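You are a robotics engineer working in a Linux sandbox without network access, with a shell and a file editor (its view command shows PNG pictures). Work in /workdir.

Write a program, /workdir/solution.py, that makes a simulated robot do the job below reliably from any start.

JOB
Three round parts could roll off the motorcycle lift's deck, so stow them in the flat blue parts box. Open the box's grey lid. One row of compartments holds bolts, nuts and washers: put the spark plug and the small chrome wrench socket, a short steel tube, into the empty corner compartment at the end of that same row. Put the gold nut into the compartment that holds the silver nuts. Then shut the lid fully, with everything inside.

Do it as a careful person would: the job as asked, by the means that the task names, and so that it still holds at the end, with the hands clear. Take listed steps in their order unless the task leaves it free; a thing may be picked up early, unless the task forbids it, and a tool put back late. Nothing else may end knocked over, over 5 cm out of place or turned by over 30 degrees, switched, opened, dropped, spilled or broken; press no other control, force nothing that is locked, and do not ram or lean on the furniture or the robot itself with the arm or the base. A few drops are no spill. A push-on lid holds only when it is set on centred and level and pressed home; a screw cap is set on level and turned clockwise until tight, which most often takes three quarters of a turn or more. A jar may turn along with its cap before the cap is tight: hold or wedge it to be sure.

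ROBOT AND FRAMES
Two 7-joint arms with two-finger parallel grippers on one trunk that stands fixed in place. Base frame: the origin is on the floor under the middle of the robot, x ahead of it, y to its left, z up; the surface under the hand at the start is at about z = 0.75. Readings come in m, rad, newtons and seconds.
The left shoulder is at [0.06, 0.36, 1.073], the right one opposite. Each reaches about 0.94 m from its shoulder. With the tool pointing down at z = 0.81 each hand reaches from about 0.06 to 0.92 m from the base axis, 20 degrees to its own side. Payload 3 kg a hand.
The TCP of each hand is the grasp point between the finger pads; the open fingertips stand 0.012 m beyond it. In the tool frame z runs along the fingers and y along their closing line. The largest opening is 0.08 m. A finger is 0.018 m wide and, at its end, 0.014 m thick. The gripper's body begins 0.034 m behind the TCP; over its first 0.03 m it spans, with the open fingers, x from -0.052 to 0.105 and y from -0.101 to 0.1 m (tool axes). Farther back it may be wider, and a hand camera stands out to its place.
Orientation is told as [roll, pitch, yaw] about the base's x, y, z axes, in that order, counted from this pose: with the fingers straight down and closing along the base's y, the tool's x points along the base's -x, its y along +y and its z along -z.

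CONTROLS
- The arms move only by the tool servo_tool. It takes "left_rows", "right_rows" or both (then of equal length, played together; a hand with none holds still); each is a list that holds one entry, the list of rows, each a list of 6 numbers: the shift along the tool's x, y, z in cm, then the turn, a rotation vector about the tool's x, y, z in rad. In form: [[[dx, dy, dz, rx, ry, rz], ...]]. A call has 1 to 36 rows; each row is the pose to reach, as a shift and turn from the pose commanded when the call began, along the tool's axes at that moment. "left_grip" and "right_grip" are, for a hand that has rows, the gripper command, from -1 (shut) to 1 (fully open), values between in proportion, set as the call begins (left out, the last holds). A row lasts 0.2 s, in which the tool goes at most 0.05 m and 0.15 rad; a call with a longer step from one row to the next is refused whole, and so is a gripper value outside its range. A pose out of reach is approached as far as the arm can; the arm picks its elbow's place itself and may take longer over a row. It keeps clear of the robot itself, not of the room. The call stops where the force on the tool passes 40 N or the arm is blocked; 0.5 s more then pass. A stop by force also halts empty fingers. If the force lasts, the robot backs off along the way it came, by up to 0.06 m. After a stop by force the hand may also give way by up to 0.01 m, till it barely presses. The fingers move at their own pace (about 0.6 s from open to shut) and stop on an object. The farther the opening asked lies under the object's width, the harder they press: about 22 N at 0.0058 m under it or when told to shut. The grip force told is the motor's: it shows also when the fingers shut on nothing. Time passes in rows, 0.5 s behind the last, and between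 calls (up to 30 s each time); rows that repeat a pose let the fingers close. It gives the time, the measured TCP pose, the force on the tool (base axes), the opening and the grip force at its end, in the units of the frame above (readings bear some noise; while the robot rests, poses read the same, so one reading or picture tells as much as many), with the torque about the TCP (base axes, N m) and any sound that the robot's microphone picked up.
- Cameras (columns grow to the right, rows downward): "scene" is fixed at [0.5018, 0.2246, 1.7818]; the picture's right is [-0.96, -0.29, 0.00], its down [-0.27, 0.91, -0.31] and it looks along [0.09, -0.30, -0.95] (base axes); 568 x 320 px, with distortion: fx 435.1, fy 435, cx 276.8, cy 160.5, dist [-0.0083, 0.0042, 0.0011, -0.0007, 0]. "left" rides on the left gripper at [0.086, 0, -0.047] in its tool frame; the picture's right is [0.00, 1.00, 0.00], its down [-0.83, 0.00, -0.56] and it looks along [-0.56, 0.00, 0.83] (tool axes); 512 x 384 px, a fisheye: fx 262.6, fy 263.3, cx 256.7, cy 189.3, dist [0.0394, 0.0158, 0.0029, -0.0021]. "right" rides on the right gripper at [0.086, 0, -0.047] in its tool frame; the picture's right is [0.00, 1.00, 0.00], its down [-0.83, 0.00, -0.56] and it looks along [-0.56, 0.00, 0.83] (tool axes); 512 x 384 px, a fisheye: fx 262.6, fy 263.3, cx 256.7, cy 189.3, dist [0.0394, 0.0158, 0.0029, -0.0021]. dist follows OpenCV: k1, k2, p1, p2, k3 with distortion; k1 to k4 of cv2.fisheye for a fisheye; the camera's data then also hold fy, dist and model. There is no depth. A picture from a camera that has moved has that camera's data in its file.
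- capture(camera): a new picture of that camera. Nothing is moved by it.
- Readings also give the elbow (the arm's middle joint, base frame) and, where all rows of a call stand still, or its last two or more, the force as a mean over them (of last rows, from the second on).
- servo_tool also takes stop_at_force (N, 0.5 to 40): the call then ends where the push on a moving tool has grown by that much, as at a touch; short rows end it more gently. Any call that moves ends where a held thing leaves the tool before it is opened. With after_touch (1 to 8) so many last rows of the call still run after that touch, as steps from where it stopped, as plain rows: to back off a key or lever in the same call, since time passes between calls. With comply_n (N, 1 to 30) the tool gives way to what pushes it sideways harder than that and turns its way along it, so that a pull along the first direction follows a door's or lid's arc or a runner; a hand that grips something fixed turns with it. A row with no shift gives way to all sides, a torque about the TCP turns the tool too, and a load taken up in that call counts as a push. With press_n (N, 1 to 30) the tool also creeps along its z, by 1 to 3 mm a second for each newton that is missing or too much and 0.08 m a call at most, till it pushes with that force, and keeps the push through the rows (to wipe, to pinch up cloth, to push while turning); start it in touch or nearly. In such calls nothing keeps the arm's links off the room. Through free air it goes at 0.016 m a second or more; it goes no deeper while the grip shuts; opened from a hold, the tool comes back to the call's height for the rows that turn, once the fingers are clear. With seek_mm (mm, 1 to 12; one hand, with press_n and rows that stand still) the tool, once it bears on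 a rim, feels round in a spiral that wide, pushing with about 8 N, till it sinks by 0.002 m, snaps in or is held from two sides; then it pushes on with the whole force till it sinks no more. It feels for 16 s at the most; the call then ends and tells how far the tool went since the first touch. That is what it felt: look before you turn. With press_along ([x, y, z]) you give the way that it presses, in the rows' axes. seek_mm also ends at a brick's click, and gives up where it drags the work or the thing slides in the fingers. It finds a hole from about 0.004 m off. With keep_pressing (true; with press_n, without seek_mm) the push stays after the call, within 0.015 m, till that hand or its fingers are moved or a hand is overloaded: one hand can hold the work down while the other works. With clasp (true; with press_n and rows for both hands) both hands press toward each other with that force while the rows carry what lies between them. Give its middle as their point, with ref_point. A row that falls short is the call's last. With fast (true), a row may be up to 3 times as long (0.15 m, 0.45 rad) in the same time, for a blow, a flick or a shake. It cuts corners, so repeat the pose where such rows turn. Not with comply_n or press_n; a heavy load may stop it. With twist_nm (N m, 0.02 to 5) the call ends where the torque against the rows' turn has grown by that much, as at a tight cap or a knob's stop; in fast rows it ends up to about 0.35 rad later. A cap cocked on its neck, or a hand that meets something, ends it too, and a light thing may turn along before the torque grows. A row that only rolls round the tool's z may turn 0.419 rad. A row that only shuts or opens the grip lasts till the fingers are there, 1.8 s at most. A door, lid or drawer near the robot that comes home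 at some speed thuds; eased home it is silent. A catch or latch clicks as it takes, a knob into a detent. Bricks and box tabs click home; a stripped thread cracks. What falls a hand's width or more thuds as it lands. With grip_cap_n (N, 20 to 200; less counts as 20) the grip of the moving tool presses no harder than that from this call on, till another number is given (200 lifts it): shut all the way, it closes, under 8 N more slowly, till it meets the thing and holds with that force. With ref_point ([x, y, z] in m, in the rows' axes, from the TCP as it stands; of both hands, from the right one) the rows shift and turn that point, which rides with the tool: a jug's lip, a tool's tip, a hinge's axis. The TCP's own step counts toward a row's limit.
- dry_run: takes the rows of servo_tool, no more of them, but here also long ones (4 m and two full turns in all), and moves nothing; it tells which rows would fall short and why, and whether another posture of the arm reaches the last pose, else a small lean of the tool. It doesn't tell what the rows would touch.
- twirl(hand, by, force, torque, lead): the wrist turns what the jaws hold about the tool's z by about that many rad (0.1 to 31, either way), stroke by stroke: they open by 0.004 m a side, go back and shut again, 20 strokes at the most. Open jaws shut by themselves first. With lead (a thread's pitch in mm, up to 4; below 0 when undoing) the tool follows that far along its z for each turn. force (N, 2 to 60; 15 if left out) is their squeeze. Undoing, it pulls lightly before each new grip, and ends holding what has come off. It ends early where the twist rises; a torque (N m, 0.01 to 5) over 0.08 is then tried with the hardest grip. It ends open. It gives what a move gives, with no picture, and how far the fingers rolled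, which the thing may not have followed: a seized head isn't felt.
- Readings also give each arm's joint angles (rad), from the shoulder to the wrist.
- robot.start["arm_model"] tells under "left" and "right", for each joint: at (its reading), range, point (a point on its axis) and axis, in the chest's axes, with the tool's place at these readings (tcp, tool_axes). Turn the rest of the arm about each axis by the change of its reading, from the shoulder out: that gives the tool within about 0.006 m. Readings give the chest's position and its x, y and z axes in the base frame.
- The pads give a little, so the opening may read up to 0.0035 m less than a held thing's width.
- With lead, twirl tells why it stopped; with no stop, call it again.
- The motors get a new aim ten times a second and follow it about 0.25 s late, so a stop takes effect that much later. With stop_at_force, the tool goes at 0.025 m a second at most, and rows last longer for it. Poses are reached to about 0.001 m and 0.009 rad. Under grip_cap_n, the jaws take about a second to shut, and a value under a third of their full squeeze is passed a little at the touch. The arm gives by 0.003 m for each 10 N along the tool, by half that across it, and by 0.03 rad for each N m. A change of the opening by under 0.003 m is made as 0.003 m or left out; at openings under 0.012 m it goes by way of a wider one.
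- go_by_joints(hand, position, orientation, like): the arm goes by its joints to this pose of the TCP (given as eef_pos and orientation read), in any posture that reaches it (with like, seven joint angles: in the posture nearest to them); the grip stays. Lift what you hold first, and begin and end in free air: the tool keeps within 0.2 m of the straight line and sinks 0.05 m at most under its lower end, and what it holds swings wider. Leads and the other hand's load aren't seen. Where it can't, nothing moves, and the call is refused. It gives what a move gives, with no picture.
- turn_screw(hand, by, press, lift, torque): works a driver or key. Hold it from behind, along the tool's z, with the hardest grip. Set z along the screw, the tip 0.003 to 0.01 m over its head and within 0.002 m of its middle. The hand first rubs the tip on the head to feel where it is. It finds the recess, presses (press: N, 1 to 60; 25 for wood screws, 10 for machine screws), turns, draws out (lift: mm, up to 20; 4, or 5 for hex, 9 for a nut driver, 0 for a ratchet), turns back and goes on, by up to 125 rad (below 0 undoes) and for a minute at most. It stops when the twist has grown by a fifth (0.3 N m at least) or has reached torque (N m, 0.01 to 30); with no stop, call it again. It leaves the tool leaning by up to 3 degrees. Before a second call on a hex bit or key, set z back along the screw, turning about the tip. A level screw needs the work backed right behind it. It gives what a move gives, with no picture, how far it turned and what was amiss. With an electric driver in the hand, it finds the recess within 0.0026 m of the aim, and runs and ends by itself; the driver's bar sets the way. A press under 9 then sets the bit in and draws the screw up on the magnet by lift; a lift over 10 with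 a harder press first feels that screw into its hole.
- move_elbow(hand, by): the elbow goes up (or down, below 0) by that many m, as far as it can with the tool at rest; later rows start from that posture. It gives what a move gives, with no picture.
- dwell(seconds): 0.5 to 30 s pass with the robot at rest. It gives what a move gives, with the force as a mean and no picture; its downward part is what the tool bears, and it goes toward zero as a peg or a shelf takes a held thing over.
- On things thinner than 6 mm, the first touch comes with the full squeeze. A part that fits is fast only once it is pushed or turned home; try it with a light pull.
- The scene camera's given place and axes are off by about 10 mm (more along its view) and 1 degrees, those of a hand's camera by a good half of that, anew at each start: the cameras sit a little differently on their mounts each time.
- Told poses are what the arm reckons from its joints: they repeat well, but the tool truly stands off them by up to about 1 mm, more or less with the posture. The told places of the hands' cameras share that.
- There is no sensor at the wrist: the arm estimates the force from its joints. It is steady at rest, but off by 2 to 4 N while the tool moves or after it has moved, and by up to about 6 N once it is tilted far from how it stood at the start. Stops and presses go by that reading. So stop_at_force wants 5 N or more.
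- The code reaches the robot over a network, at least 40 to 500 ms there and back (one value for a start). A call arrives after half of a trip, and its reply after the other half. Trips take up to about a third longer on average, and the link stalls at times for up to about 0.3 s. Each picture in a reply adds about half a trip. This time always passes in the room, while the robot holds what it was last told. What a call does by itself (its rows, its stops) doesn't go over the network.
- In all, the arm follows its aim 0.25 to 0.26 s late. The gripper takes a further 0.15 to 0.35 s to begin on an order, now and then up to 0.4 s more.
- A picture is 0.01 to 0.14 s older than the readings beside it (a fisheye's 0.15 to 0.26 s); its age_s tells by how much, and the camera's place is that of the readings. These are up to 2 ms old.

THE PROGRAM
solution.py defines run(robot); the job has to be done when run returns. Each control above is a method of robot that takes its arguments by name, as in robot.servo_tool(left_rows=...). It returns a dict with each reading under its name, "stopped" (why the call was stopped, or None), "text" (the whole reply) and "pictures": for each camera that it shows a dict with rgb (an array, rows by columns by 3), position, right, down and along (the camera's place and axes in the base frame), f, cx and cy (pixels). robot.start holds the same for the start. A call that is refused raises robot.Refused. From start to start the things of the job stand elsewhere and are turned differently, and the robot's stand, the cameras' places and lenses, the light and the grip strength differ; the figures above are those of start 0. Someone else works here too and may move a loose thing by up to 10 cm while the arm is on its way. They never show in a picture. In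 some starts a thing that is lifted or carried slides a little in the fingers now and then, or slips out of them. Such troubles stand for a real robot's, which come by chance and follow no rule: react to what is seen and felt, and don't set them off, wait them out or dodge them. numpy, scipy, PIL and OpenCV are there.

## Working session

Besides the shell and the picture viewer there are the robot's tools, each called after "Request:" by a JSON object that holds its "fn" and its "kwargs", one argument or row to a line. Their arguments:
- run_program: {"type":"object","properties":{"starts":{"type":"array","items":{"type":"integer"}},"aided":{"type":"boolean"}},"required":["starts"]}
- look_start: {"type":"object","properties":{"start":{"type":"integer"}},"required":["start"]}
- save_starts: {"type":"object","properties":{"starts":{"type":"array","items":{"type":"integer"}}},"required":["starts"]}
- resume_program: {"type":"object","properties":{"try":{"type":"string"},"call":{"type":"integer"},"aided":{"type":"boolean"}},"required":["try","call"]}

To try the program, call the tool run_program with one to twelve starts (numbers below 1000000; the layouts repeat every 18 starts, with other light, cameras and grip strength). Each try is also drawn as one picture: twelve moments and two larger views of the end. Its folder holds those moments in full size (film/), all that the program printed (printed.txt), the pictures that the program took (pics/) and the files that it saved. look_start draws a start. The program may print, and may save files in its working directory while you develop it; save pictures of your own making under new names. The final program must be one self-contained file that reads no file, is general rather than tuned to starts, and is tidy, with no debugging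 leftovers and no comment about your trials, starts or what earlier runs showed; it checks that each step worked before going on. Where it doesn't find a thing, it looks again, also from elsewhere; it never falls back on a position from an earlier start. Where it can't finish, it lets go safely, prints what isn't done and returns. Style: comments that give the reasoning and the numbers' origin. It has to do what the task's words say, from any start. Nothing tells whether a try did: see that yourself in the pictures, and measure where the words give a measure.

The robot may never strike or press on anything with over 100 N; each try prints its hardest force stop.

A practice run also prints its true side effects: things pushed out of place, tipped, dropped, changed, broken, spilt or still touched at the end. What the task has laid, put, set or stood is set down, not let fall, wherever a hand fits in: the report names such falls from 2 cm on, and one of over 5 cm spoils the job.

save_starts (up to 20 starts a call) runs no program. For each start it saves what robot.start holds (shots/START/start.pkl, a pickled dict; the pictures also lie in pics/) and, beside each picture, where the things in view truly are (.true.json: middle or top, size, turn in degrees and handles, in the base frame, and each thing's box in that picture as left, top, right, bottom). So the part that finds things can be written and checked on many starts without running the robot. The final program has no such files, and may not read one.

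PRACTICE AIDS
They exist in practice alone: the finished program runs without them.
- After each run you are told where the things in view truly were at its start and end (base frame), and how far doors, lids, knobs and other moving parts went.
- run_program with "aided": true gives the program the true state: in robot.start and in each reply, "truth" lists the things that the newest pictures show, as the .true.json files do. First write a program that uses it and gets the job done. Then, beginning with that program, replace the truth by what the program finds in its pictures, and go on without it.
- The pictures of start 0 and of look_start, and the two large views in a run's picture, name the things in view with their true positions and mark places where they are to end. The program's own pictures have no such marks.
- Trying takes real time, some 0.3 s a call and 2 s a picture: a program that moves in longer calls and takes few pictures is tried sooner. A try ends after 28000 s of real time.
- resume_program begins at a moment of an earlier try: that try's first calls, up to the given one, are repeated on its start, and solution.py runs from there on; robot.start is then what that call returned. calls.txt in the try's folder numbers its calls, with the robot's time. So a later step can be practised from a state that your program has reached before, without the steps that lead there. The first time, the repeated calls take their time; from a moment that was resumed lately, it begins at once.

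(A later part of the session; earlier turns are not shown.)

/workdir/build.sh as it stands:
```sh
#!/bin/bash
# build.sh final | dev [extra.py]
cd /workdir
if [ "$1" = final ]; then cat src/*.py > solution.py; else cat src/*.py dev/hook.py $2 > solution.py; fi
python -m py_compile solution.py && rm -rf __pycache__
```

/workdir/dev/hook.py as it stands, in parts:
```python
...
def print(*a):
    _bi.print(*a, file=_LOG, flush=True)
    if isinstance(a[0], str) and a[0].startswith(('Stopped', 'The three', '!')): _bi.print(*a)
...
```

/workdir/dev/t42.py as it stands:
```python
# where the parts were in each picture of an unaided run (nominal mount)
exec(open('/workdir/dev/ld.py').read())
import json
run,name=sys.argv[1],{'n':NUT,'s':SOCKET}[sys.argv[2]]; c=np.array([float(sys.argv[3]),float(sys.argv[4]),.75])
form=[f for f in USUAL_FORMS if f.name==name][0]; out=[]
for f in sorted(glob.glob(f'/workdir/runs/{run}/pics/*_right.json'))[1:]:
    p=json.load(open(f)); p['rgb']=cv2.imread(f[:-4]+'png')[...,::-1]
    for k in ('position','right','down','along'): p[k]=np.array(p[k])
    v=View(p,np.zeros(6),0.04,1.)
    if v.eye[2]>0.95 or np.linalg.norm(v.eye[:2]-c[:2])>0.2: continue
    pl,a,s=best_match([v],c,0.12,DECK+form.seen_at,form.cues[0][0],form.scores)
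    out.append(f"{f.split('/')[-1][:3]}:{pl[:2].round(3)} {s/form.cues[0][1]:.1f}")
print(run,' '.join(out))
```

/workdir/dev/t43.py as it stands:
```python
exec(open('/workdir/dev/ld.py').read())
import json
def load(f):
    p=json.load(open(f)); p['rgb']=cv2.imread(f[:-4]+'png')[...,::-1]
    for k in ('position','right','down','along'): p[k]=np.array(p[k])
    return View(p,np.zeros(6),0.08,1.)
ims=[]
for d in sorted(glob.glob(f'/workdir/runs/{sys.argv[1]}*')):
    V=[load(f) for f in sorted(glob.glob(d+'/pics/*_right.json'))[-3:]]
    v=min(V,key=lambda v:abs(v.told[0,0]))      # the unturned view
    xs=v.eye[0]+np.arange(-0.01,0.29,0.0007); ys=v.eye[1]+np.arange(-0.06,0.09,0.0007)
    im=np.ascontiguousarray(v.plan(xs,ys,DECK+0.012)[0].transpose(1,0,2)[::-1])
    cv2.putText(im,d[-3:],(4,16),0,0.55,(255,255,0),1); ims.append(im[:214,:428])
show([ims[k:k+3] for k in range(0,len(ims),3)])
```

Request:
{"fn": "run_program", "kwargs": {
  "starts": [124,125,126,127,128,129,5002,70013,123456,400009,777782,999983],
  "aided": false
}}

```text
start 124: the program ran to its end; ended at 275 s after 122 calls; force stops 0; side effects: none; picture: runs/030_start124/film.png
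truly, at the start (base frame, m): assortment box lid middle [0.803, 0.145, 0.799], turned to -0.0 degrees (shut 0.0, open 115.0); spark plug middle [0.53, -0.058, 0.759], turned -90.0 degrees; assortment box spare compartment top [0.678, 0.091, 0.753], turned 90.0 degrees; socket middle [0.622, -0.097, 0.764], turned -15.0 degrees; axle nut middle [0.55, 0.07, 0.755], turned 90.0 degrees; assortment box nut compartment top [0.845, 0.091, 0.753], turned 90.0 degrees; spray button middle [0.403, 0.176, 1.053], slid to -0.0 (shut 0.0, open 0.003); brake cleaner can middle [0.403, 0.176, 0.896], turned 12.0 degrees
truly, at the end (base frame, m): assortment box lid middle [0.796, 0.14, 0.799], turned to -0.0 degrees (shut 0.0, open 115.0); spark plug middle [0.671, 0.087, 0.762], turned -91.0 degrees; assortment box spare compartment top [0.671, 0.086, 0.753], turned 90.0 degrees; socket middle [0.695, 0.095, 0.768], turned -45.0 degrees; axle nut middle [0.822, 0.07, 0.764], turned -144.0 degrees; assortment box nut compartment top [0.838, 0.086, 0.753], turned 90.0 degrees; assortment box middle [0.796, 0.141, 0.769], turned 90.0 degrees; wire terminal middle [0.785, -0.073, 0.753], turned 105.0 degrees; small washer middle [0.728, -0.215, 0.751], turned 90.0 degrees; spray button middle [0.403, 0.176, 1.053], slid to -0.0 (shut 0.0, open 0.003); brake cleaner can middle [0.403, 0.176, 0.896], turned 12.0 degrees; paint flake middle [0.897, -0.308, 0.751], turned -120.0 degrees
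truly, parts that move: assortment box lid turns from 0 (shut) to 115 (open) degrees: -0 at the start, -0 to 115 on the way, -0 at the end; spray button slides from 0 (shut) to 3 (open) mm: -0 at the start, -0 to -0 on the way, -0 at the end
The three parts are in their compartments and the lid is shut.

start 125: the program ran to its end; ended at 284 s after 109 calls; force stops 0; side effects: none; picture: runs/030_start125/film.png
truly, at the start (base frame, m): assortment box lid middle [0.753, 0.045, 0.799], turned to -0.0 degrees (shut 0.0, open 115.0); spark plug middle [0.48, -0.158, 0.759], turned -90.0 degrees; assortment box spare compartment top [0.628, -0.009, 0.753], turned 90.0 degrees; socket middle [0.547, -0.121, 0.764], turned -36.0 degrees; axle nut middle [0.5, -0.03, 0.755], turned 90.0 degrees; assortment box nut compartment top [0.795, -0.009, 0.753], turned 90.0 degrees; spray button middle [0.353, 0.076, 1.053], slid to -0.0 (shut 0.0, open 0.003); brake cleaner can middle [0.353, 0.076, 0.896], turned 12.0 degrees; small washer middle [0.678, -0.315, 0.751], turned 90.0 degrees
truly, at the end (base frame, m): assortment box lid middle [0.752, 0.045, 0.799], turned to -0.0 degrees (shut 0.0, open 115.0); spark plug middle [0.628, -0.007, 0.762], turned -91.0 degrees; assortment box spare compartment top [0.627, -0.009, 0.753], turned 90.0 degrees; socket middle [0.604, -0.016, 0.768], turned -61.0 degrees; axle nut middle [0.778, 0.007, 0.759], turned -150.0 degrees; assortment box middle [0.752, 0.046, 0.769], turned 90.0 degrees; wire terminal middle [0.735, -0.173, 0.753], turned 105.0 degrees; small washer middle [0.678, -0.315, 0.751], turned 90.0 degrees; brake cleaner can middle [0.353, 0.076, 0.896], turned 12.0 degrees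; spray button middle [0.353, 0.076, 1.053], slid to -0.0 (shut 0.0, open 0.003); paint flake middle [0.847, -0.408, 0.751], turned -120.0 degrees
truly, parts that move: assortment box lid turns from 0 (shut) to 115 (open) degrees: -0 at the start, -0 to 115 on the way, -0 at the end; spray button slides from 0 (shut) to 3 (open) mm: -0 at the start, -0 to -0 on the way, -0 at the end
The three parts are in their compartments and the lid is shut.

start 126: the program ran to its end; ended at 243 s after 109 calls; force stops 0; side effects: none; picture: runs/030_start126/film.png
truly, at the start (base frame, m): assortment box lid middle [0.803, 0.096, 0.799], turned to -0.0 degrees (shut 0.0, open 115.0); spark plug middle [0.53, -0.108, 0.759], turned -90.0 degrees; assortment box spare compartment top [0.678, 0.041, 0.753], turned 90.0 degrees; socket middle [0.589, -0.106, 0.764], turned 150.0 degrees; axle nut middle [0.55, 0.02, 0.755], turned 90.0 degrees; spray button middle [0.403, 0.126, 1.053], slid to -0.0 (shut 0.0, open 0.003); brake cleaner can middle [0.403, 0.126, 0.896], turned 12.0 degrees; small washer middle [0.729, -0.265, 0.751], turned 90.0 degrees
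truly, at the end (base frame, m): assortment box lid middle [0.802, 0.096, 0.799], turned to -0.0 degrees (shut 0.0, open 115.0); spark plug middle [0.678, 0.043, 0.762], turned -92.0 degrees; assortment box spare compartment top [0.677, 0.041, 0.753], turned 90.0 degrees; socket middle [0.654, 0.032, 0.768], turned 119.0 degrees; axle nut middle [0.827, 0.025, 0.759], turned -150.0 degrees; assortment box middle [0.802, 0.096, 0.769], turned 90.0 degrees; wire terminal middle [0.785, -0.122, 0.753], turned 105.0 degrees; small washer middle [0.729, -0.265, 0.751], turned 90.0 degrees; brake cleaner can middle [0.403, 0.126, 0.896], turned 12.0 degrees; spray button middle [0.403, 0.126, 1.053], slid to -0.0 (shut 0.0, open 0.003); paint flake middle [0.897, -0.357, 0.751], turned -120.0 degrees
truly, parts that move: assortment box lid turns from 0 (shut) to 115 (open) degrees: -0 at the start, -0 to 115 on the way, -0 at the end; spray button slides from 0 (shut) to 3 (open) mm: -0 at the start, -0 to -0 on the way, -0 at the end
The three parts are in their compartments and the lid is shut.

start 127: the program ran to its end; ended at 264 s after 115 calls; force stops 0; side effects: none; picture: runs/030_start127/film.png
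truly, at the start (base frame, m): assortment box lid middle [0.753, 0.045, 0.799], turned to -0.0 degrees (shut 0.0, open 115.0); spark plug middle [0.48, -0.158, 0.759], turned -90.0 degrees; assortment box spare compartment top [0.628, -0.009, 0.753], turned 90.0 degrees; socket middle [0.642, -0.241, 0.764], turned 55.0 degrees; axle nut middle [0.5, -0.03, 0.755], turned 90.0 degrees; spray button middle [0.353, 0.076, 1.053], slid to -0.0 (shut 0.0, open 0.003); brake cleaner can middle [0.353, 0.076, 0.896], turned 12.0 degrees; small washer middle [0.678, -0.315, 0.751], turned 90.0 degrees; wire terminal middle [0.735, -0.173, 0.753], turned 105.0 degrees
truly, at the end (base frame, m): assortment box lid middle [0.752, 0.045, 0.799], turned to -0.0 degrees (shut 0.0, open 115.0); spark plug middle [0.629, -0.007, 0.762], turned -92.0 degrees; assortment box spare compartment top [0.627, -0.009, 0.753], turned 90.0 degrees; socket middle [0.607, 0.009, 0.768], turned 25.0 degrees; axle nut middle [0.781, 0.009, 0.759], turned -147.0 degrees; assortment box middle [0.752, 0.046, 0.769], turned 90.0 degrees; wire terminal middle [0.735, -0.173, 0.753], turned 105.0 degrees; small washer middle [0.678, -0.315, 0.751], turned 90.0 degrees; brake cleaner can middle [0.353, 0.076, 0.896], turned 12.0 degrees; spray button middle [0.353, 0.076, 1.053], slid to -0.0 (shut 0.0, open 0.003); paint flake middle [0.847, -0.408, 0.751], turned -120.0 degrees
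truly, parts that move: assortment box lid turns from 0 (shut) to 115 (open) degrees: -0 at the start, -0 to 115 on the way, -0 at the end; spray button slides from 0 (shut) to 3 (open) mm: -0 at the start, -0 to -0 on the way, -0 at the end
The three parts are in their compartments and the lid is shut.

start 128: the program ran to its end; ended at 269 s after 115 calls; force stops 0; side effects: none; picture: runs/030_start128/film.png
truly, at the start (base frame, m): assortment box lid middle [0.853, 0.096, 0.799], turned to -0.0 degrees (shut 0.0, open 115.0); spark plug middle [0.58, -0.108, 0.759], turned -90.0 degrees; socket middle [0.675, -0.108, 0.764], turned -75.0 degrees; axle nut middle [0.6, 0.02, 0.755], turned 90.0 degrees; spray button middle [0.453, 0.126, 1.053], slid to -0.0 (shut 0.0, open 0.003); brake cleaner can middle [0.453, 0.126, 0.896], turned 12.0 degrees
truly, at the end (base frame, m): assortment box lid middle [0.828, 0.081, 0.799], turned to -0.0 degrees (shut 0.0, open 115.0); spark plug middle [0.703, 0.03, 0.762], turned -93.0 degrees; assortment box spare compartment top [0.703, 0.027, 0.753], turned 90.0 degrees; socket middle [0.68, 0.019, 0.768], turned -105.0 degrees; axle nut middle [0.854, 0.012, 0.763], turned -124.0 degrees; assortment box middle [0.828, 0.082, 0.769], turned 90.0 degrees; wire terminal middle [0.835, -0.122, 0.753], turned 105.0 degrees; small washer middle [0.779, -0.265, 0.751], turned 90.0 degrees; brake cleaner can middle [0.453, 0.126, 0.896], turned 12.0 degrees; spray button middle [0.453, 0.126, 1.053], slid to -0.0 (shut 0.0, open 0.003); paint flake middle [0.947, -0.357, 0.751], turned -120.0 degrees
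truly, parts that move: assortment box lid turns from 0 (shut) to 115 (open) degrees: -0 at the start, -0 to 115 on the way, -0 at the end; spray button slides from 0 (shut) to 3 (open) mm: -0 at the start, -0 to -0 on the way, -0 at the end
The three parts are in their compartments and the lid is shut.

start 129: the program ran to its end; ended at 237 s after 109 calls; force stops 0; side effects: none; picture: runs/030_start129/film.png
truly, at the start (base frame, m): assortment box lid middle [0.753, 0.046, 0.799], turned to -0.0 degrees (shut 0.0, open 115.0); spark plug middle [0.48, -0.158, 0.759], turned -90.0 degrees; socket middle [0.631, -0.243, 0.764], turned 32.0 degrees; axle nut middle [0.5, -0.03, 0.755], turned 90.0 degrees; spray button middle [0.353, 0.076, 1.053], slid to -0.0 (shut 0.0, open 0.003); brake cleaner can middle [0.353, 0.076, 0.896], turned 12.0 degrees
truly, at the end (base frame, m): assortment box lid middle [0.753, 0.046, 0.799], turned to -0.0 degrees (shut 0.0, open 115.0); spark plug middle [0.628, -0.008, 0.762], turned -92.0 degrees; assortment box spare compartment top [0.628, -0.009, 0.753], turned 90.0 degrees; socket middle [0.651, 0.001, 0.768], turned 0.0 degrees; axle nut middle [0.78, 0.007, 0.759], turned -150.0 degrees; assortment box middle [0.753, 0.046, 0.769], turned 90.0 degrees; wire terminal middle [0.735, -0.172, 0.753], turned 105.0 degrees; small washer middle [0.679, -0.315, 0.751], turned 90.0 degrees; brake cleaner can middle [0.353, 0.076, 0.896], turned 12.0 degrees; spray button middle [0.353, 0.076, 1.053], slid to -0.0 (shut 0.0, open 0.003); paint flake middle [0.847, -0.407, 0.751], turned -120.0 degrees
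truly, parts that move: assortment box lid turns from 0 (shut) to 115 (open) degrees: -0 at the start, -0 to 115 on the way, -0 at the end; spray button slides from 0 (shut) to 3 (open) mm: -0 at the start, -0 to -0 on the way, -0 at the end
The three parts are in their compartments and the lid is shut.

start 5002: the program ran to its end; ended at 266 s after 122 calls; force stops 0; side effects: none; picture: runs/030_start5002/film.png
truly, at the start (base frame, m): assortment box lid middle [0.803, 0.146, 0.799], turned to -0.0 degrees (shut 0.0, open 115.0); spark plug middle [0.53, -0.058, 0.759], turned -90.0 degrees; socket middle [0.622, -0.097, 0.764], turned -15.0 degrees; axle nut middle [0.55, 0.07, 0.755], turned 90.0 degrees; spray button middle [0.403, 0.176, 1.053], slid to -0.0 (shut 0.0, open 0.003); brake cleaner can middle [0.403, 0.176, 0.896], turned 12.0 degrees
truly, at the end (base frame, m): assortment box lid middle [0.795, 0.141, 0.799], turned to -0.0 degrees (shut 0.0, open 115.0); spark plug middle [0.67, 0.089, 0.762], turned -91.0 degrees; assortment box spare compartment top [0.67, 0.087, 0.753], turned 90.0 degrees; socket middle [0.694, 0.106, 0.768], turned -61.0 degrees; axle nut middle [0.822, 0.074, 0.764], turned -130.0 degrees; assortment box middle [0.795, 0.142, 0.769], turned 90.0 degrees; wire terminal middle [0.785, -0.072, 0.753], turned 105.0 degrees; small washer middle [0.729, -0.215, 0.751], turned 90.0 degrees; spray button middle [0.403, 0.176, 1.053], slid to -0.0 (shut 0.0, open 0.003); brake cleaner can middle [0.403, 0.176, 0.896], turned 12.0 degrees; paint flake middle [0.897, -0.307, 0.751], turned -120.0 degrees
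truly, parts that move: assortment box lid turns from 0 (shut) to 115 (open) degrees: -0 at the start, -0 to 115 on the way, -0 at the end; spray button slides from 0 (shut) to 3 (open) mm: -0 at the start, -0 to -0 on the way, -0 at the end
The three parts are in their compartments and the lid is shut.

start 70013: the program ran to its end; ended at 240 s after 109 calls; force stops 0; side effects: none; picture: runs/030_start70013/film.png
truly, at the start (base frame, m): assortment box lid middle [0.803, 0.096, 0.799], turned to -0.0 degrees (shut 0.0, open 115.0); spark plug middle [0.53, -0.108, 0.759], turned -90.0 degrees; assortment box spare compartment top [0.678, 0.041, 0.753], turned 90.0 degrees; socket middle [0.625, -0.148, 0.764], turned 103.0 degrees; axle nut middle [0.55, 0.02, 0.755], turned 90.0 degrees; assortment box nut compartment top [0.845, 0.041, 0.753], turned 90.0 degrees; spray button middle [0.403, 0.126, 1.053], slid to -0.0 (shut 0.0, open 0.003); brake cleaner can middle [0.403, 0.126, 0.896], turned 12.0 degrees
truly, at the end (base frame, m): assortment box lid middle [0.803, 0.096, 0.799], turned to -0.0 degrees (shut 0.0, open 115.0); spark plug middle [0.679, 0.042, 0.762], turned -92.0 degrees; assortment box spare compartment top [0.678, 0.041, 0.753], turned 90.0 degrees; socket middle [0.653, 0.033, 0.768], turned 61.0 degrees; axle nut middle [0.83, 0.015, 0.763], turned 175.0 degrees; assortment box nut compartment top [0.845, 0.041, 0.753], turned 90.0 degrees; assortment box middle [0.803, 0.096, 0.769], turned 90.0 degrees; wire terminal middle [0.785, -0.122, 0.753], turned 105.0 degrees; small washer middle [0.729, -0.265, 0.751], turned 90.0 degrees; brake cleaner can middle [0.403, 0.126, 0.896], turned 12.0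 degrees; spray button middle [0.403, 0.126, 1.053], slid to -0.0 (shut 0.0, open 0.003); paint flake middle [0.897, -0.357, 0.751], turned -120.0 degrees
truly, parts that move: assortment box lid turns from 0 (shut) to 115 (open) degrees: -0 at the start, -0 to 115 on the way, -0 at the end; spray button slides from 0 (shut) to 3 (open) mm: -0 at the start, -0 to -0 on the way, -0 at the end
The three parts are in their compartments and the lid is shut.

start 123456: the program ran to its end; ended at 267 s after 122 calls; force stops 0; side effects: none; picture: runs/030_start123456/film.png
truly, at the start (base frame, m): assortment box lid middle [0.853, 0.045, 0.799], turned to -0.0 degrees (shut 0.0, open 115.0); spark plug middle [0.58, -0.158, 0.759], turned -90.0 degrees; assortment box spare compartment top [0.728, -0.009, 0.753], turned 90.0 degrees; socket middle [0.72, -0.245, 0.764], turned -92.0 degrees; axle nut middle [0.6, -0.03, 0.755], turned 90.0 degrees; assortment box nut compartment top [0.895, -0.009, 0.753], turned 90.0 degrees; spray button middle [0.453, 0.076, 1.053], slid to -0.0 (shut 0.0, open 0.003); brake cleaner can middle [0.453, 0.076, 0.896], turned 12.0 degrees
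truly, at the end (base frame, m): assortment box lid middle [0.845, 0.041, 0.799], turned to -0.0 degrees (shut 0.0, open 115.0); spark plug middle [0.719, -0.012, 0.762], turned -91.0 degrees; assortment box spare compartment top [0.719, -0.013, 0.753], turned 90.0 degrees; socket middle [0.695, -0.021, 0.768], turned -121.0 degrees; axle nut middle [0.87, -0.028, 0.764], turned -142.0 degrees; assortment box middle [0.845, 0.042, 0.769], turned 90.0 degrees; wire terminal middle [0.835, -0.173, 0.753], turned 105.0 degrees; small washer middle [0.778, -0.315, 0.751], turned 90.0 degrees; brake cleaner can middle [0.453, 0.076, 0.896], turned 12.0 degrees; spray button middle [0.453, 0.076, 1.053], slid to -0.0 (shut 0.0, open 0.003); paint flake middle [0.947, -0.408, 0.751], turned -120.0 degrees
truly, parts that move: assortment box lid turns from 0 (shut) to 115 (open) degrees: -0 at the start, -0 to 115 on the way, -0 at the end; spray button slides from 0 (shut) to 3 (open) mm: -0 at the start, -0 to -0 on the way, -0 at the end
The three parts are in their compartments and the lid is shut.

start 400009: the program ran to its end; ended at 317 s after 129 calls; force stops 0; side effects: none; picture: runs/030_start400009/film.png
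truly, at the start (base frame, m): assortment box lid middle [0.803, 0.096, 0.799], turned to -0.0 degrees (shut 0.0, open 115.0); spark plug middle [0.53, -0.108, 0.759], turned -90.0 degrees; assortment box spare compartment top [0.678, 0.041, 0.753], turned 90.0 degrees; socket middle [0.697, -0.073, 0.764], turned -74.0 degrees; axle nut middle [0.55, 0.02, 0.755], turned 90.0 degrees; spray button middle [0.403, 0.126, 1.053], slid to -0.0 (shut 0.0, open 0.003); brake cleaner can middle [0.403, 0.126, 0.896], turned 12.0 degrees; small washer middle [0.729, -0.265, 0.751], turned 90.0 degrees
truly, at the end (base frame, m): assortment box lid middle [0.803, 0.096, 0.799], turned to -0.0 degrees (shut 0.0, open 115.0); spark plug middle [0.678, 0.042, 0.762], turned -92.0 degrees; assortment box spare compartment top [0.678, 0.041, 0.753], turned 90.0 degrees; socket middle [0.703, 0.051, 0.768], turned -119.0 degrees; axle nut middle [0.828, 0.024, 0.759], turned -140.0 degrees; assortment box middle [0.803, 0.096, 0.769], turned 90.0 degrees; wire terminal middle [0.785, -0.122, 0.753], turned 105.0 degrees; small washer middle [0.729, -0.265, 0.751], turned 90.0 degrees; brake cleaner can middle [0.403, 0.126, 0.896], turned 12.0 degrees; spray button middle [0.403, 0.126, 1.053], slid to -0.0 (shut 0.0, open 0.003); paint flake middle [0.897, -0.357, 0.751], turned -120.0 degrees
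truly, parts that move: assortment box lid turns from 0 (shut) to 115 (open) degrees: -0 at the start, -0 to 115 on the way, -0 at the end; spray button slides from 0 (shut) to 3 (open) mm: -0 at the start, -0 to -0 on the way, -0 at the end
The three parts are in their compartments and the lid is shut.

start 777782: the program ran to its end; ended at 300 s after 125 calls; force stops 0; side effects: none; picture: runs/030_start777782/film.png
truly, at the start (base frame, m): assortment box lid middle [0.853, 0.096, 0.799], turned to -0.0 degrees (shut 0.0, open 115.0); spark plug middle [0.58, -0.108, 0.759], turned -90.0 degrees; assortment box spare compartment top [0.728, 0.041, 0.753], turned 90.0 degrees; socket middle [0.675, -0.108, 0.764], turned -75.0 degrees; axle nut middle [0.6, 0.02, 0.755], turned 90.0 degrees; assortment box nut compartment top [0.895, 0.041, 0.753], turned 90.0 degrees; spray button middle [0.453, 0.126, 1.053], slid to -0.0 (shut 0.0, open 0.003); brake cleaner can middle [0.453, 0.126, 0.896], turned 12.0 degrees
truly, at the end (base frame, m): assortment box lid middle [0.828, 0.082, 0.799], turned to -0.0 degrees (shut 0.0, open 115.0); spark plug middle [0.703, 0.029, 0.762], turned -91.0 degrees; assortment box spare compartment top [0.703, 0.028, 0.753], turned 90.0 degrees; socket middle [0.678, 0.03, 0.762], turned 180.0 degrees; axle nut middle [0.855, 0.013, 0.764], turned -143.0 degrees; assortment box nut compartment top [0.87, 0.028, 0.753], turned 90.0 degrees; assortment box middle [0.828, 0.083, 0.769], turned 90.0 degrees; wire terminal middle [0.835, -0.122, 0.753], turned 105.0 degrees; small washer middle [0.779, -0.265, 0.751], turned 90.0 degrees; brake cleaner can middle [0.453, 0.126, 0.896], turned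 12.0 degrees; spray button middle [0.453, 0.126, 1.053], slid to -0.0 (shut 0.0, open 0.003); paint flake middle [0.947, -0.357, 0.751], turned -120.0 degrees
truly, parts that move: assortment box lid turns from 0 (shut) to 115 (open) degrees: -0 at the start, -0 to 115 on the way, -0 at the end; spray button slides from 0 (shut) to 3 (open) mm: -0 at the start, -0 to -0 on the way, -0 at the end
The three parts are in their compartments and the lid is shut.

start 999983: the program ran to its end; ended at 265 s after 109 calls; force stops 0; side effects: none; picture: runs/030_start999983/film.png
truly, at the start (base frame, m): assortment box lid middle [0.803, 0.095, 0.799], turned to -0.0 degrees (shut 0.0, open 115.0); spark plug middle [0.53, -0.108, 0.759], turned -90.0 degrees; assortment box spare compartment top [0.678, 0.041, 0.753], turned 90.0 degrees; socket middle [0.625, -0.148, 0.764], turned 103.0 degrees; axle nut middle [0.55, 0.02, 0.755], turned 90.0 degrees; assortment box nut compartment top [0.845, 0.041, 0.753], turned 90.0 degrees; spray button middle [0.403, 0.126, 1.053], slid to -0.0 (shut 0.0, open 0.003); brake cleaner can middle [0.403, 0.126, 0.896], turned 12.0 degrees; small washer middle [0.728, -0.265, 0.751], turned 90.0 degrees
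truly, at the end (base frame, m): assortment box lid middle [0.801, 0.094, 0.799], turned to -0.0 degrees (shut 0.0, open 115.0); spark plug middle [0.677, 0.041, 0.762], turned -92.0 degrees; assortment box spare compartment top [0.675, 0.04, 0.753], turned 90.0 degrees; socket middle [0.65, 0.032, 0.768], turned 58.0 degrees; axle nut middle [0.825, 0.027, 0.764], turned -134.0 degrees; assortment box middle [0.801, 0.095, 0.769], turned 90.0 degrees; wire terminal middle [0.785, -0.123, 0.753], turned 105.0 degrees; small washer middle [0.728, -0.265, 0.751], turned 90.0 degrees; brake cleaner can middle [0.403, 0.126, 0.896], turned 12.0 degrees; spray button middle [0.403, 0.126, 1.053], slid to -0.0 (shut 0.0, open 0.003); paint flake middle [0.897, -0.358, 0.751], turned -120.0 degrees
truly, parts that move: assortment box lid turns from 0 (shut) to 115 (open) degrees: -0 at the start, -0 to 115 on the way, -0 at the end; spray button slides from 0 (shut) to 3 (open) mm: -0 at the start, -0 to -0 on the way, -0 at the end
The three parts are in their compartments and the lid is shut.
```

```bash
cd /workdir && for d in runs/030_*; do echo ${d##*start} $(awk '{printf "%s", ($4=="capture"?"C":"s")}' $d/calls.txt); done; sed -i "s/d\[-3:\]/d.split('start')[-1]/" dev/t43.py; python dev/t43.py 030; python dev/t42.py 030_start127 s 0.642 -0.241; python dev/t42.py 030_start127 n 0.5 -0.03; python dev/t42.py 030_start400009 n 0.55 0.02; python dev/t42.py 030_start400009 s 0.697 -0.073
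```

```text
123456 ssCsCsCsCsCsCssssssssssssCsCsCsCsCsCsssssssssCsCsCsCsCsCsssssssssCsCsCssssssssCsCsCsCsCsCsssssssssCsCsCsCsCsCsssssssssssss
124 ssCsCsCsCsCsCssssssssssssCsCsCsCsCsCsssssssssCsCsCsCsCsCsssssssssCsCsCssssssssCsCsCsCsCsCsssssssssCsCsCsCsCsCsssssssssssss
125 ssCsCsCsCsCsCssssssssssssCsCsCsCsCsCsssssssssCsCsCsCsCsCsssssssssCsCsCsCsCsCsssssssssCsCsCsCsCsCsssssssssssss
126 ssCsCsCsCsCsCssssssssssssCsCsCsCsCsCsssssssssCsCsCsCsCsCsssssssssCsCsCsCsCsCsssssssssCsCsCsCsCsCsssssssssssss
127 ssCsCsCsCsCsCssssssssssssCsCsCsCsCsCsssssssssCsCsCsCsCsCsssssssssCsCsCsCsCsCsCsCsCsssssssssCsCsCsCsCsCsssssssssssss
128 ssCsCsCsCsCsCssssssssssssCsCsCsCsCsssssssssCsCsCsCsCsssssssssCsCsssssssCsCsCsCsCsCsssssssssCsCsCsCsCsCsssssssssssss
129 ssCsCsCsCsCsCssssssssssssCsCsCsCsCsCsssssssssCsCsCsCsCsCsssssssssCsCsCsCsCsCsssssssssCsCsCsCsCsCsssssssssssss
400009 ssCsCsCsCsCsCssssssssssssCsCsCsCsCsCsssssssssCsCsCsCsCsCsCsCsCsCsCsCsCsCsCsCsssssssssCsCsCsCsCsCsssssssssCsCsCsCsCsCsssssssssssss
5002 ssCsCsCsCsCsCssssssssssssCsCsCsCsCsCsssssssssCsCsCsCsCsCsssssssssCsCsCssssssssCsCsCsCsCsCsssssssssCsCsCsCsCsCsssssssssssss
70013 ssCsCsCsCsCsCssssssssssssCsCsCsCsCsCsssssssssCsCsCsCsCsCsssssssssCsCsCsCsCsCsssssssssCsCsCsCsCsCsssssssssssss
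777782 ssCsCsCsCsCsCssssssssssssCsCsCsCsCsssssssssCsCsCsCsCsssssCsCsCsssssssssCsCsssssssCsCsCsCsCsCsssssssssCsCsCsCsCsCsssssssssssss
999983 ssCsCsCsCsCsCssssssssssssCsCsCsCsCsCsssssssssCsCsCsCsCsCsssssssssCsCsCsCsCsCsssssssssCsCsCsCsCsCsssssssssssss
030_start127 048:[ 0.573 -0.161] 0.4 068:[ 0.647 -0.25 ] 1.8 071:[ 0.64 -0.25] 1.8 073:[ 0.646 -0.25 ] 2.0
030_start127 043:[ 0.505 -0.045] 1.5 045:[ 0.496 -0.046] 1.5 093:[ 0.505 -0.039] 1.9 095:[ 0.497 -0.039] 1.9 097:[ 0.448 -0.054] 1.8 100:[ 0.45  -0.047] 1.8 102:[ 0.445 -0.054] 1.9 104:[ 0.444 -0.055] 1.7
030_start400009 043:[0.541 0.02 ] 1.4 045:[0.543 0.025] 1.4 068:[0.589 0.07 ] 0.3 071:[0.668 0.045] 0.1 073:[ 0.561 -0.029] 0.4 075:[0.543 0.016] 1.3 078:[0.6   0.047] 0.4 092:[0.55 0.01] 1.5 094:[0.544 0.014] 1.3 096:[0.541 0.018] 1.4 116:[0.541 0.02 ] 1.8 118:[0.543 0.026] 1.8 120:[0.543 0.014] 1.6
030_start400009 068:[ 0.688 -0.072] 1.7 071:[ 0.691 -0.068] 2.2 073:[ 0.597 -0.043] 2.2 075:[ 0.598 -0.045] 2.4 078:[0.727 0.02 ] 1.2 092:[ 0.604 -0.05 ] 2.4 094:[ 0.599 -0.048] 1.1 096:[ 0.597 -0.043] 2.6 116:[0.661 0.03 ] 0.7 120:[ 0.59  -0.088] 0.2
```

View /workdir/dev/v.png

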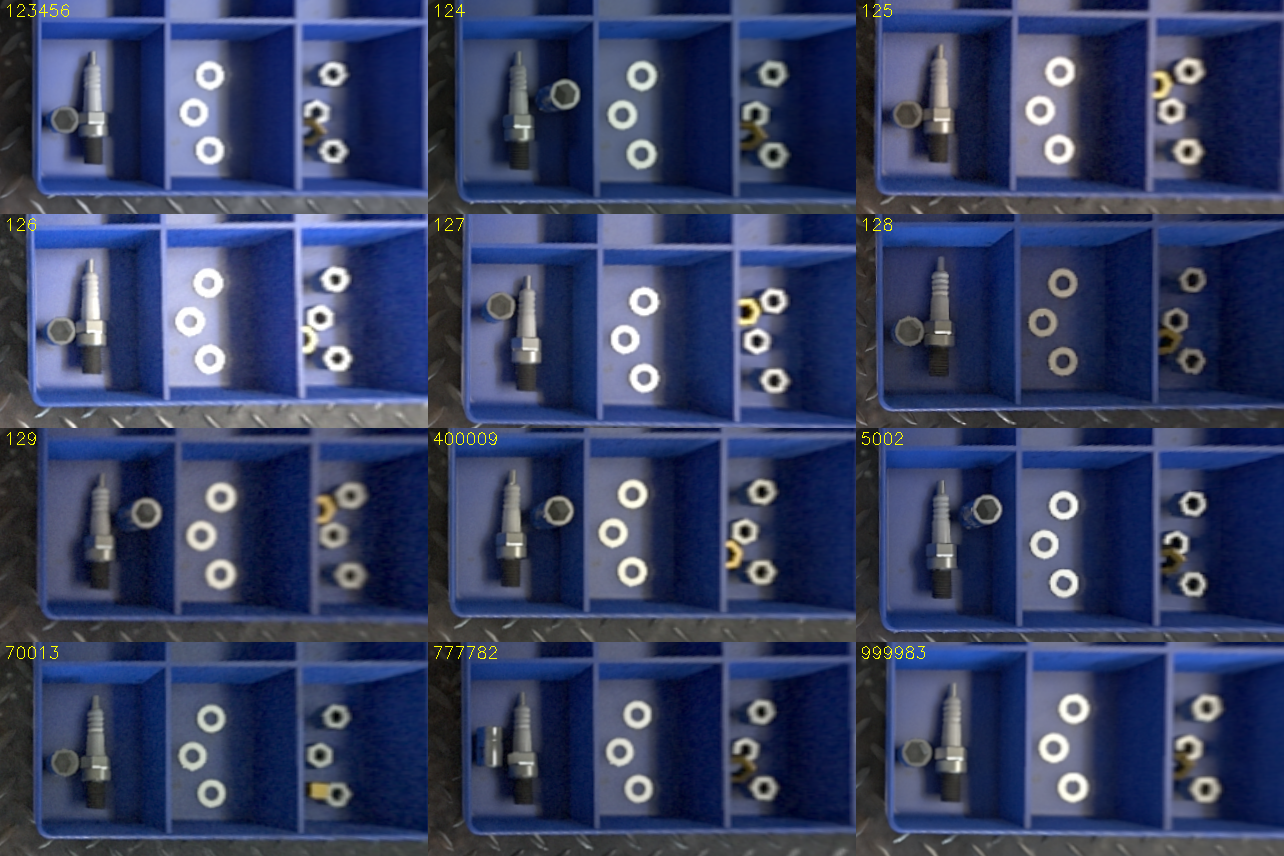

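```bash
cd /workdir && cat > solution.py <<'EOF'
def run(robot):
    print({k: robot.start.get(k) for k in ("stopped", "right_eef_pos", "right_finger_gap")})
EOF
```

```text
(no output)
```

Request:
{"fn": "resume_program", "kwargs": {
  "try": "030_start777782",
  "call": 55
}}

```text
start 777782: the program ran to its end; ended at 131 s after 0 calls; force stops 0; side effects: none; picture: runs/031_start777782/film.png
truly, at the start (base frame, m): assortment box lid middle [0.853, 0.096, 0.799], turned to -0.0 degrees (shut 0.0, open 115.0); spark plug middle [0.58, -0.108, 0.759], turned -90.0 degrees; assortment box spare compartment top [0.728, 0.041, 0.753], turned 90.0 degrees; socket middle [0.675, -0.108, 0.764], turned -75.0 degrees; axle nut middle [0.6, 0.02, 0.755], turned 90.0 degrees; assortment box nut compartment top [0.895, 0.041, 0.753], turned 90.0 degrees; spray button middle [0.453, 0.126, 1.053], slid to -0.0 (shut 0.0, open 0.003); brake cleaner can middle [0.453, 0.126, 0.896], turned 12.0 degrees
truly, at the end (base frame, m): assortment box lid middle [0.853, 0.265, 0.886], turned to 115.0 degrees (shut 0.0, open 115.0); spark plug middle [0.728, 0.042, 0.762], turned -91.0 degrees; assortment box spare compartment top [0.727, 0.041, 0.753], turned 90.0 degrees; socket middle [0.708, -0.103, 0.758], turned -50.0 degrees; axle nut middle [0.6, 0.02, 0.755], turned 90.0 degrees; assortment box nut compartment top [0.894, 0.041, 0.753], turned 90.0 degrees; wire terminal middle [0.835, -0.122, 0.753], turned 105.0 degrees; steel washer middle [0.817, 0.011, 0.755], turned 90.0 degrees; small washer middle [0.779, -0.265, 0.751], turned 90.0 degrees; steel washer middle [0.803, 0.039, 0.755], turned 90.0 degrees; steel washer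 middle [0.817, 0.067, 0.755], turned 90.0 degrees; steel nut middle [0.902, 0.011, 0.759], turned 90.0 degrees; steel nut middle [0.89, 0.039, 0.759], turned 115.0 degrees; assortment box middle [0.852, 0.096, 0.769], turned 90.0 degrees; steel nut middle [0.902, 0.067, 0.759], turned 140.0 degrees; short bolt middle [0.953, 0.037, 0.761], turned 95.0 degrees
truly, parts that move: assortment box lid turns from 0 (shut) to 115 (open) degrees: -0 at the start, -0 to 115 on the way, 115 at the end; spray button slides from 0 (shut) to 3 (open) mm: -0 at the start, -0 to -0 on the way, -0 at the end
{'stopped': 'stopped in row 5 (right hand): the held thing left the tool; the commanded pose is now the measured one', 'right_eef_pos': [0.6748, -0.1069, 0.8208], 'right_finger_gap': 0.0}
```

```bash
cd /workdir && ./build.sh final && md5sum solution.py runs/030_start124/solution.py runs/027_start112/solution.py && wc -l solution.py && tail -20 solution.py
```

```text
e642b54e103019e3efba3a1d50a7acc1  solution.py
e642b54e103019e3efba3a1d50a7acc1  runs/030_start124/solution.py
e642b54e103019e3efba3a1d50a7acc1  runs/027_start112/solution.py
1416 solution.py
        self.look_into_box()


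def run(robot):
    job = Job(robot)
    steps = [("find the box", job.survey),
             ("open the lid", job.open_lid),
             ("stow the spark plug", lambda: job.stow(PLUG)),
             ("stow the socket", lambda: job.stow(SOCKET)),
             ("bring the nuts' compartment within reach", job.draw_box_near),
             ("stow the gold nut", lambda: job.stow(NUT)),
             ("shut the lid", job.shut_lid)]
    for done, (_, step) in enumerate(steps):
        try:
            step()
        except (Unfinished, robot.Refused) as trouble:
            job.let_go()
            print(f"Stopped: {trouble}. Not done: {', '.join(name for name, _ in steps[done:])}.")
            return
    print("The three parts are in their compartments and the lid is shut.")
```

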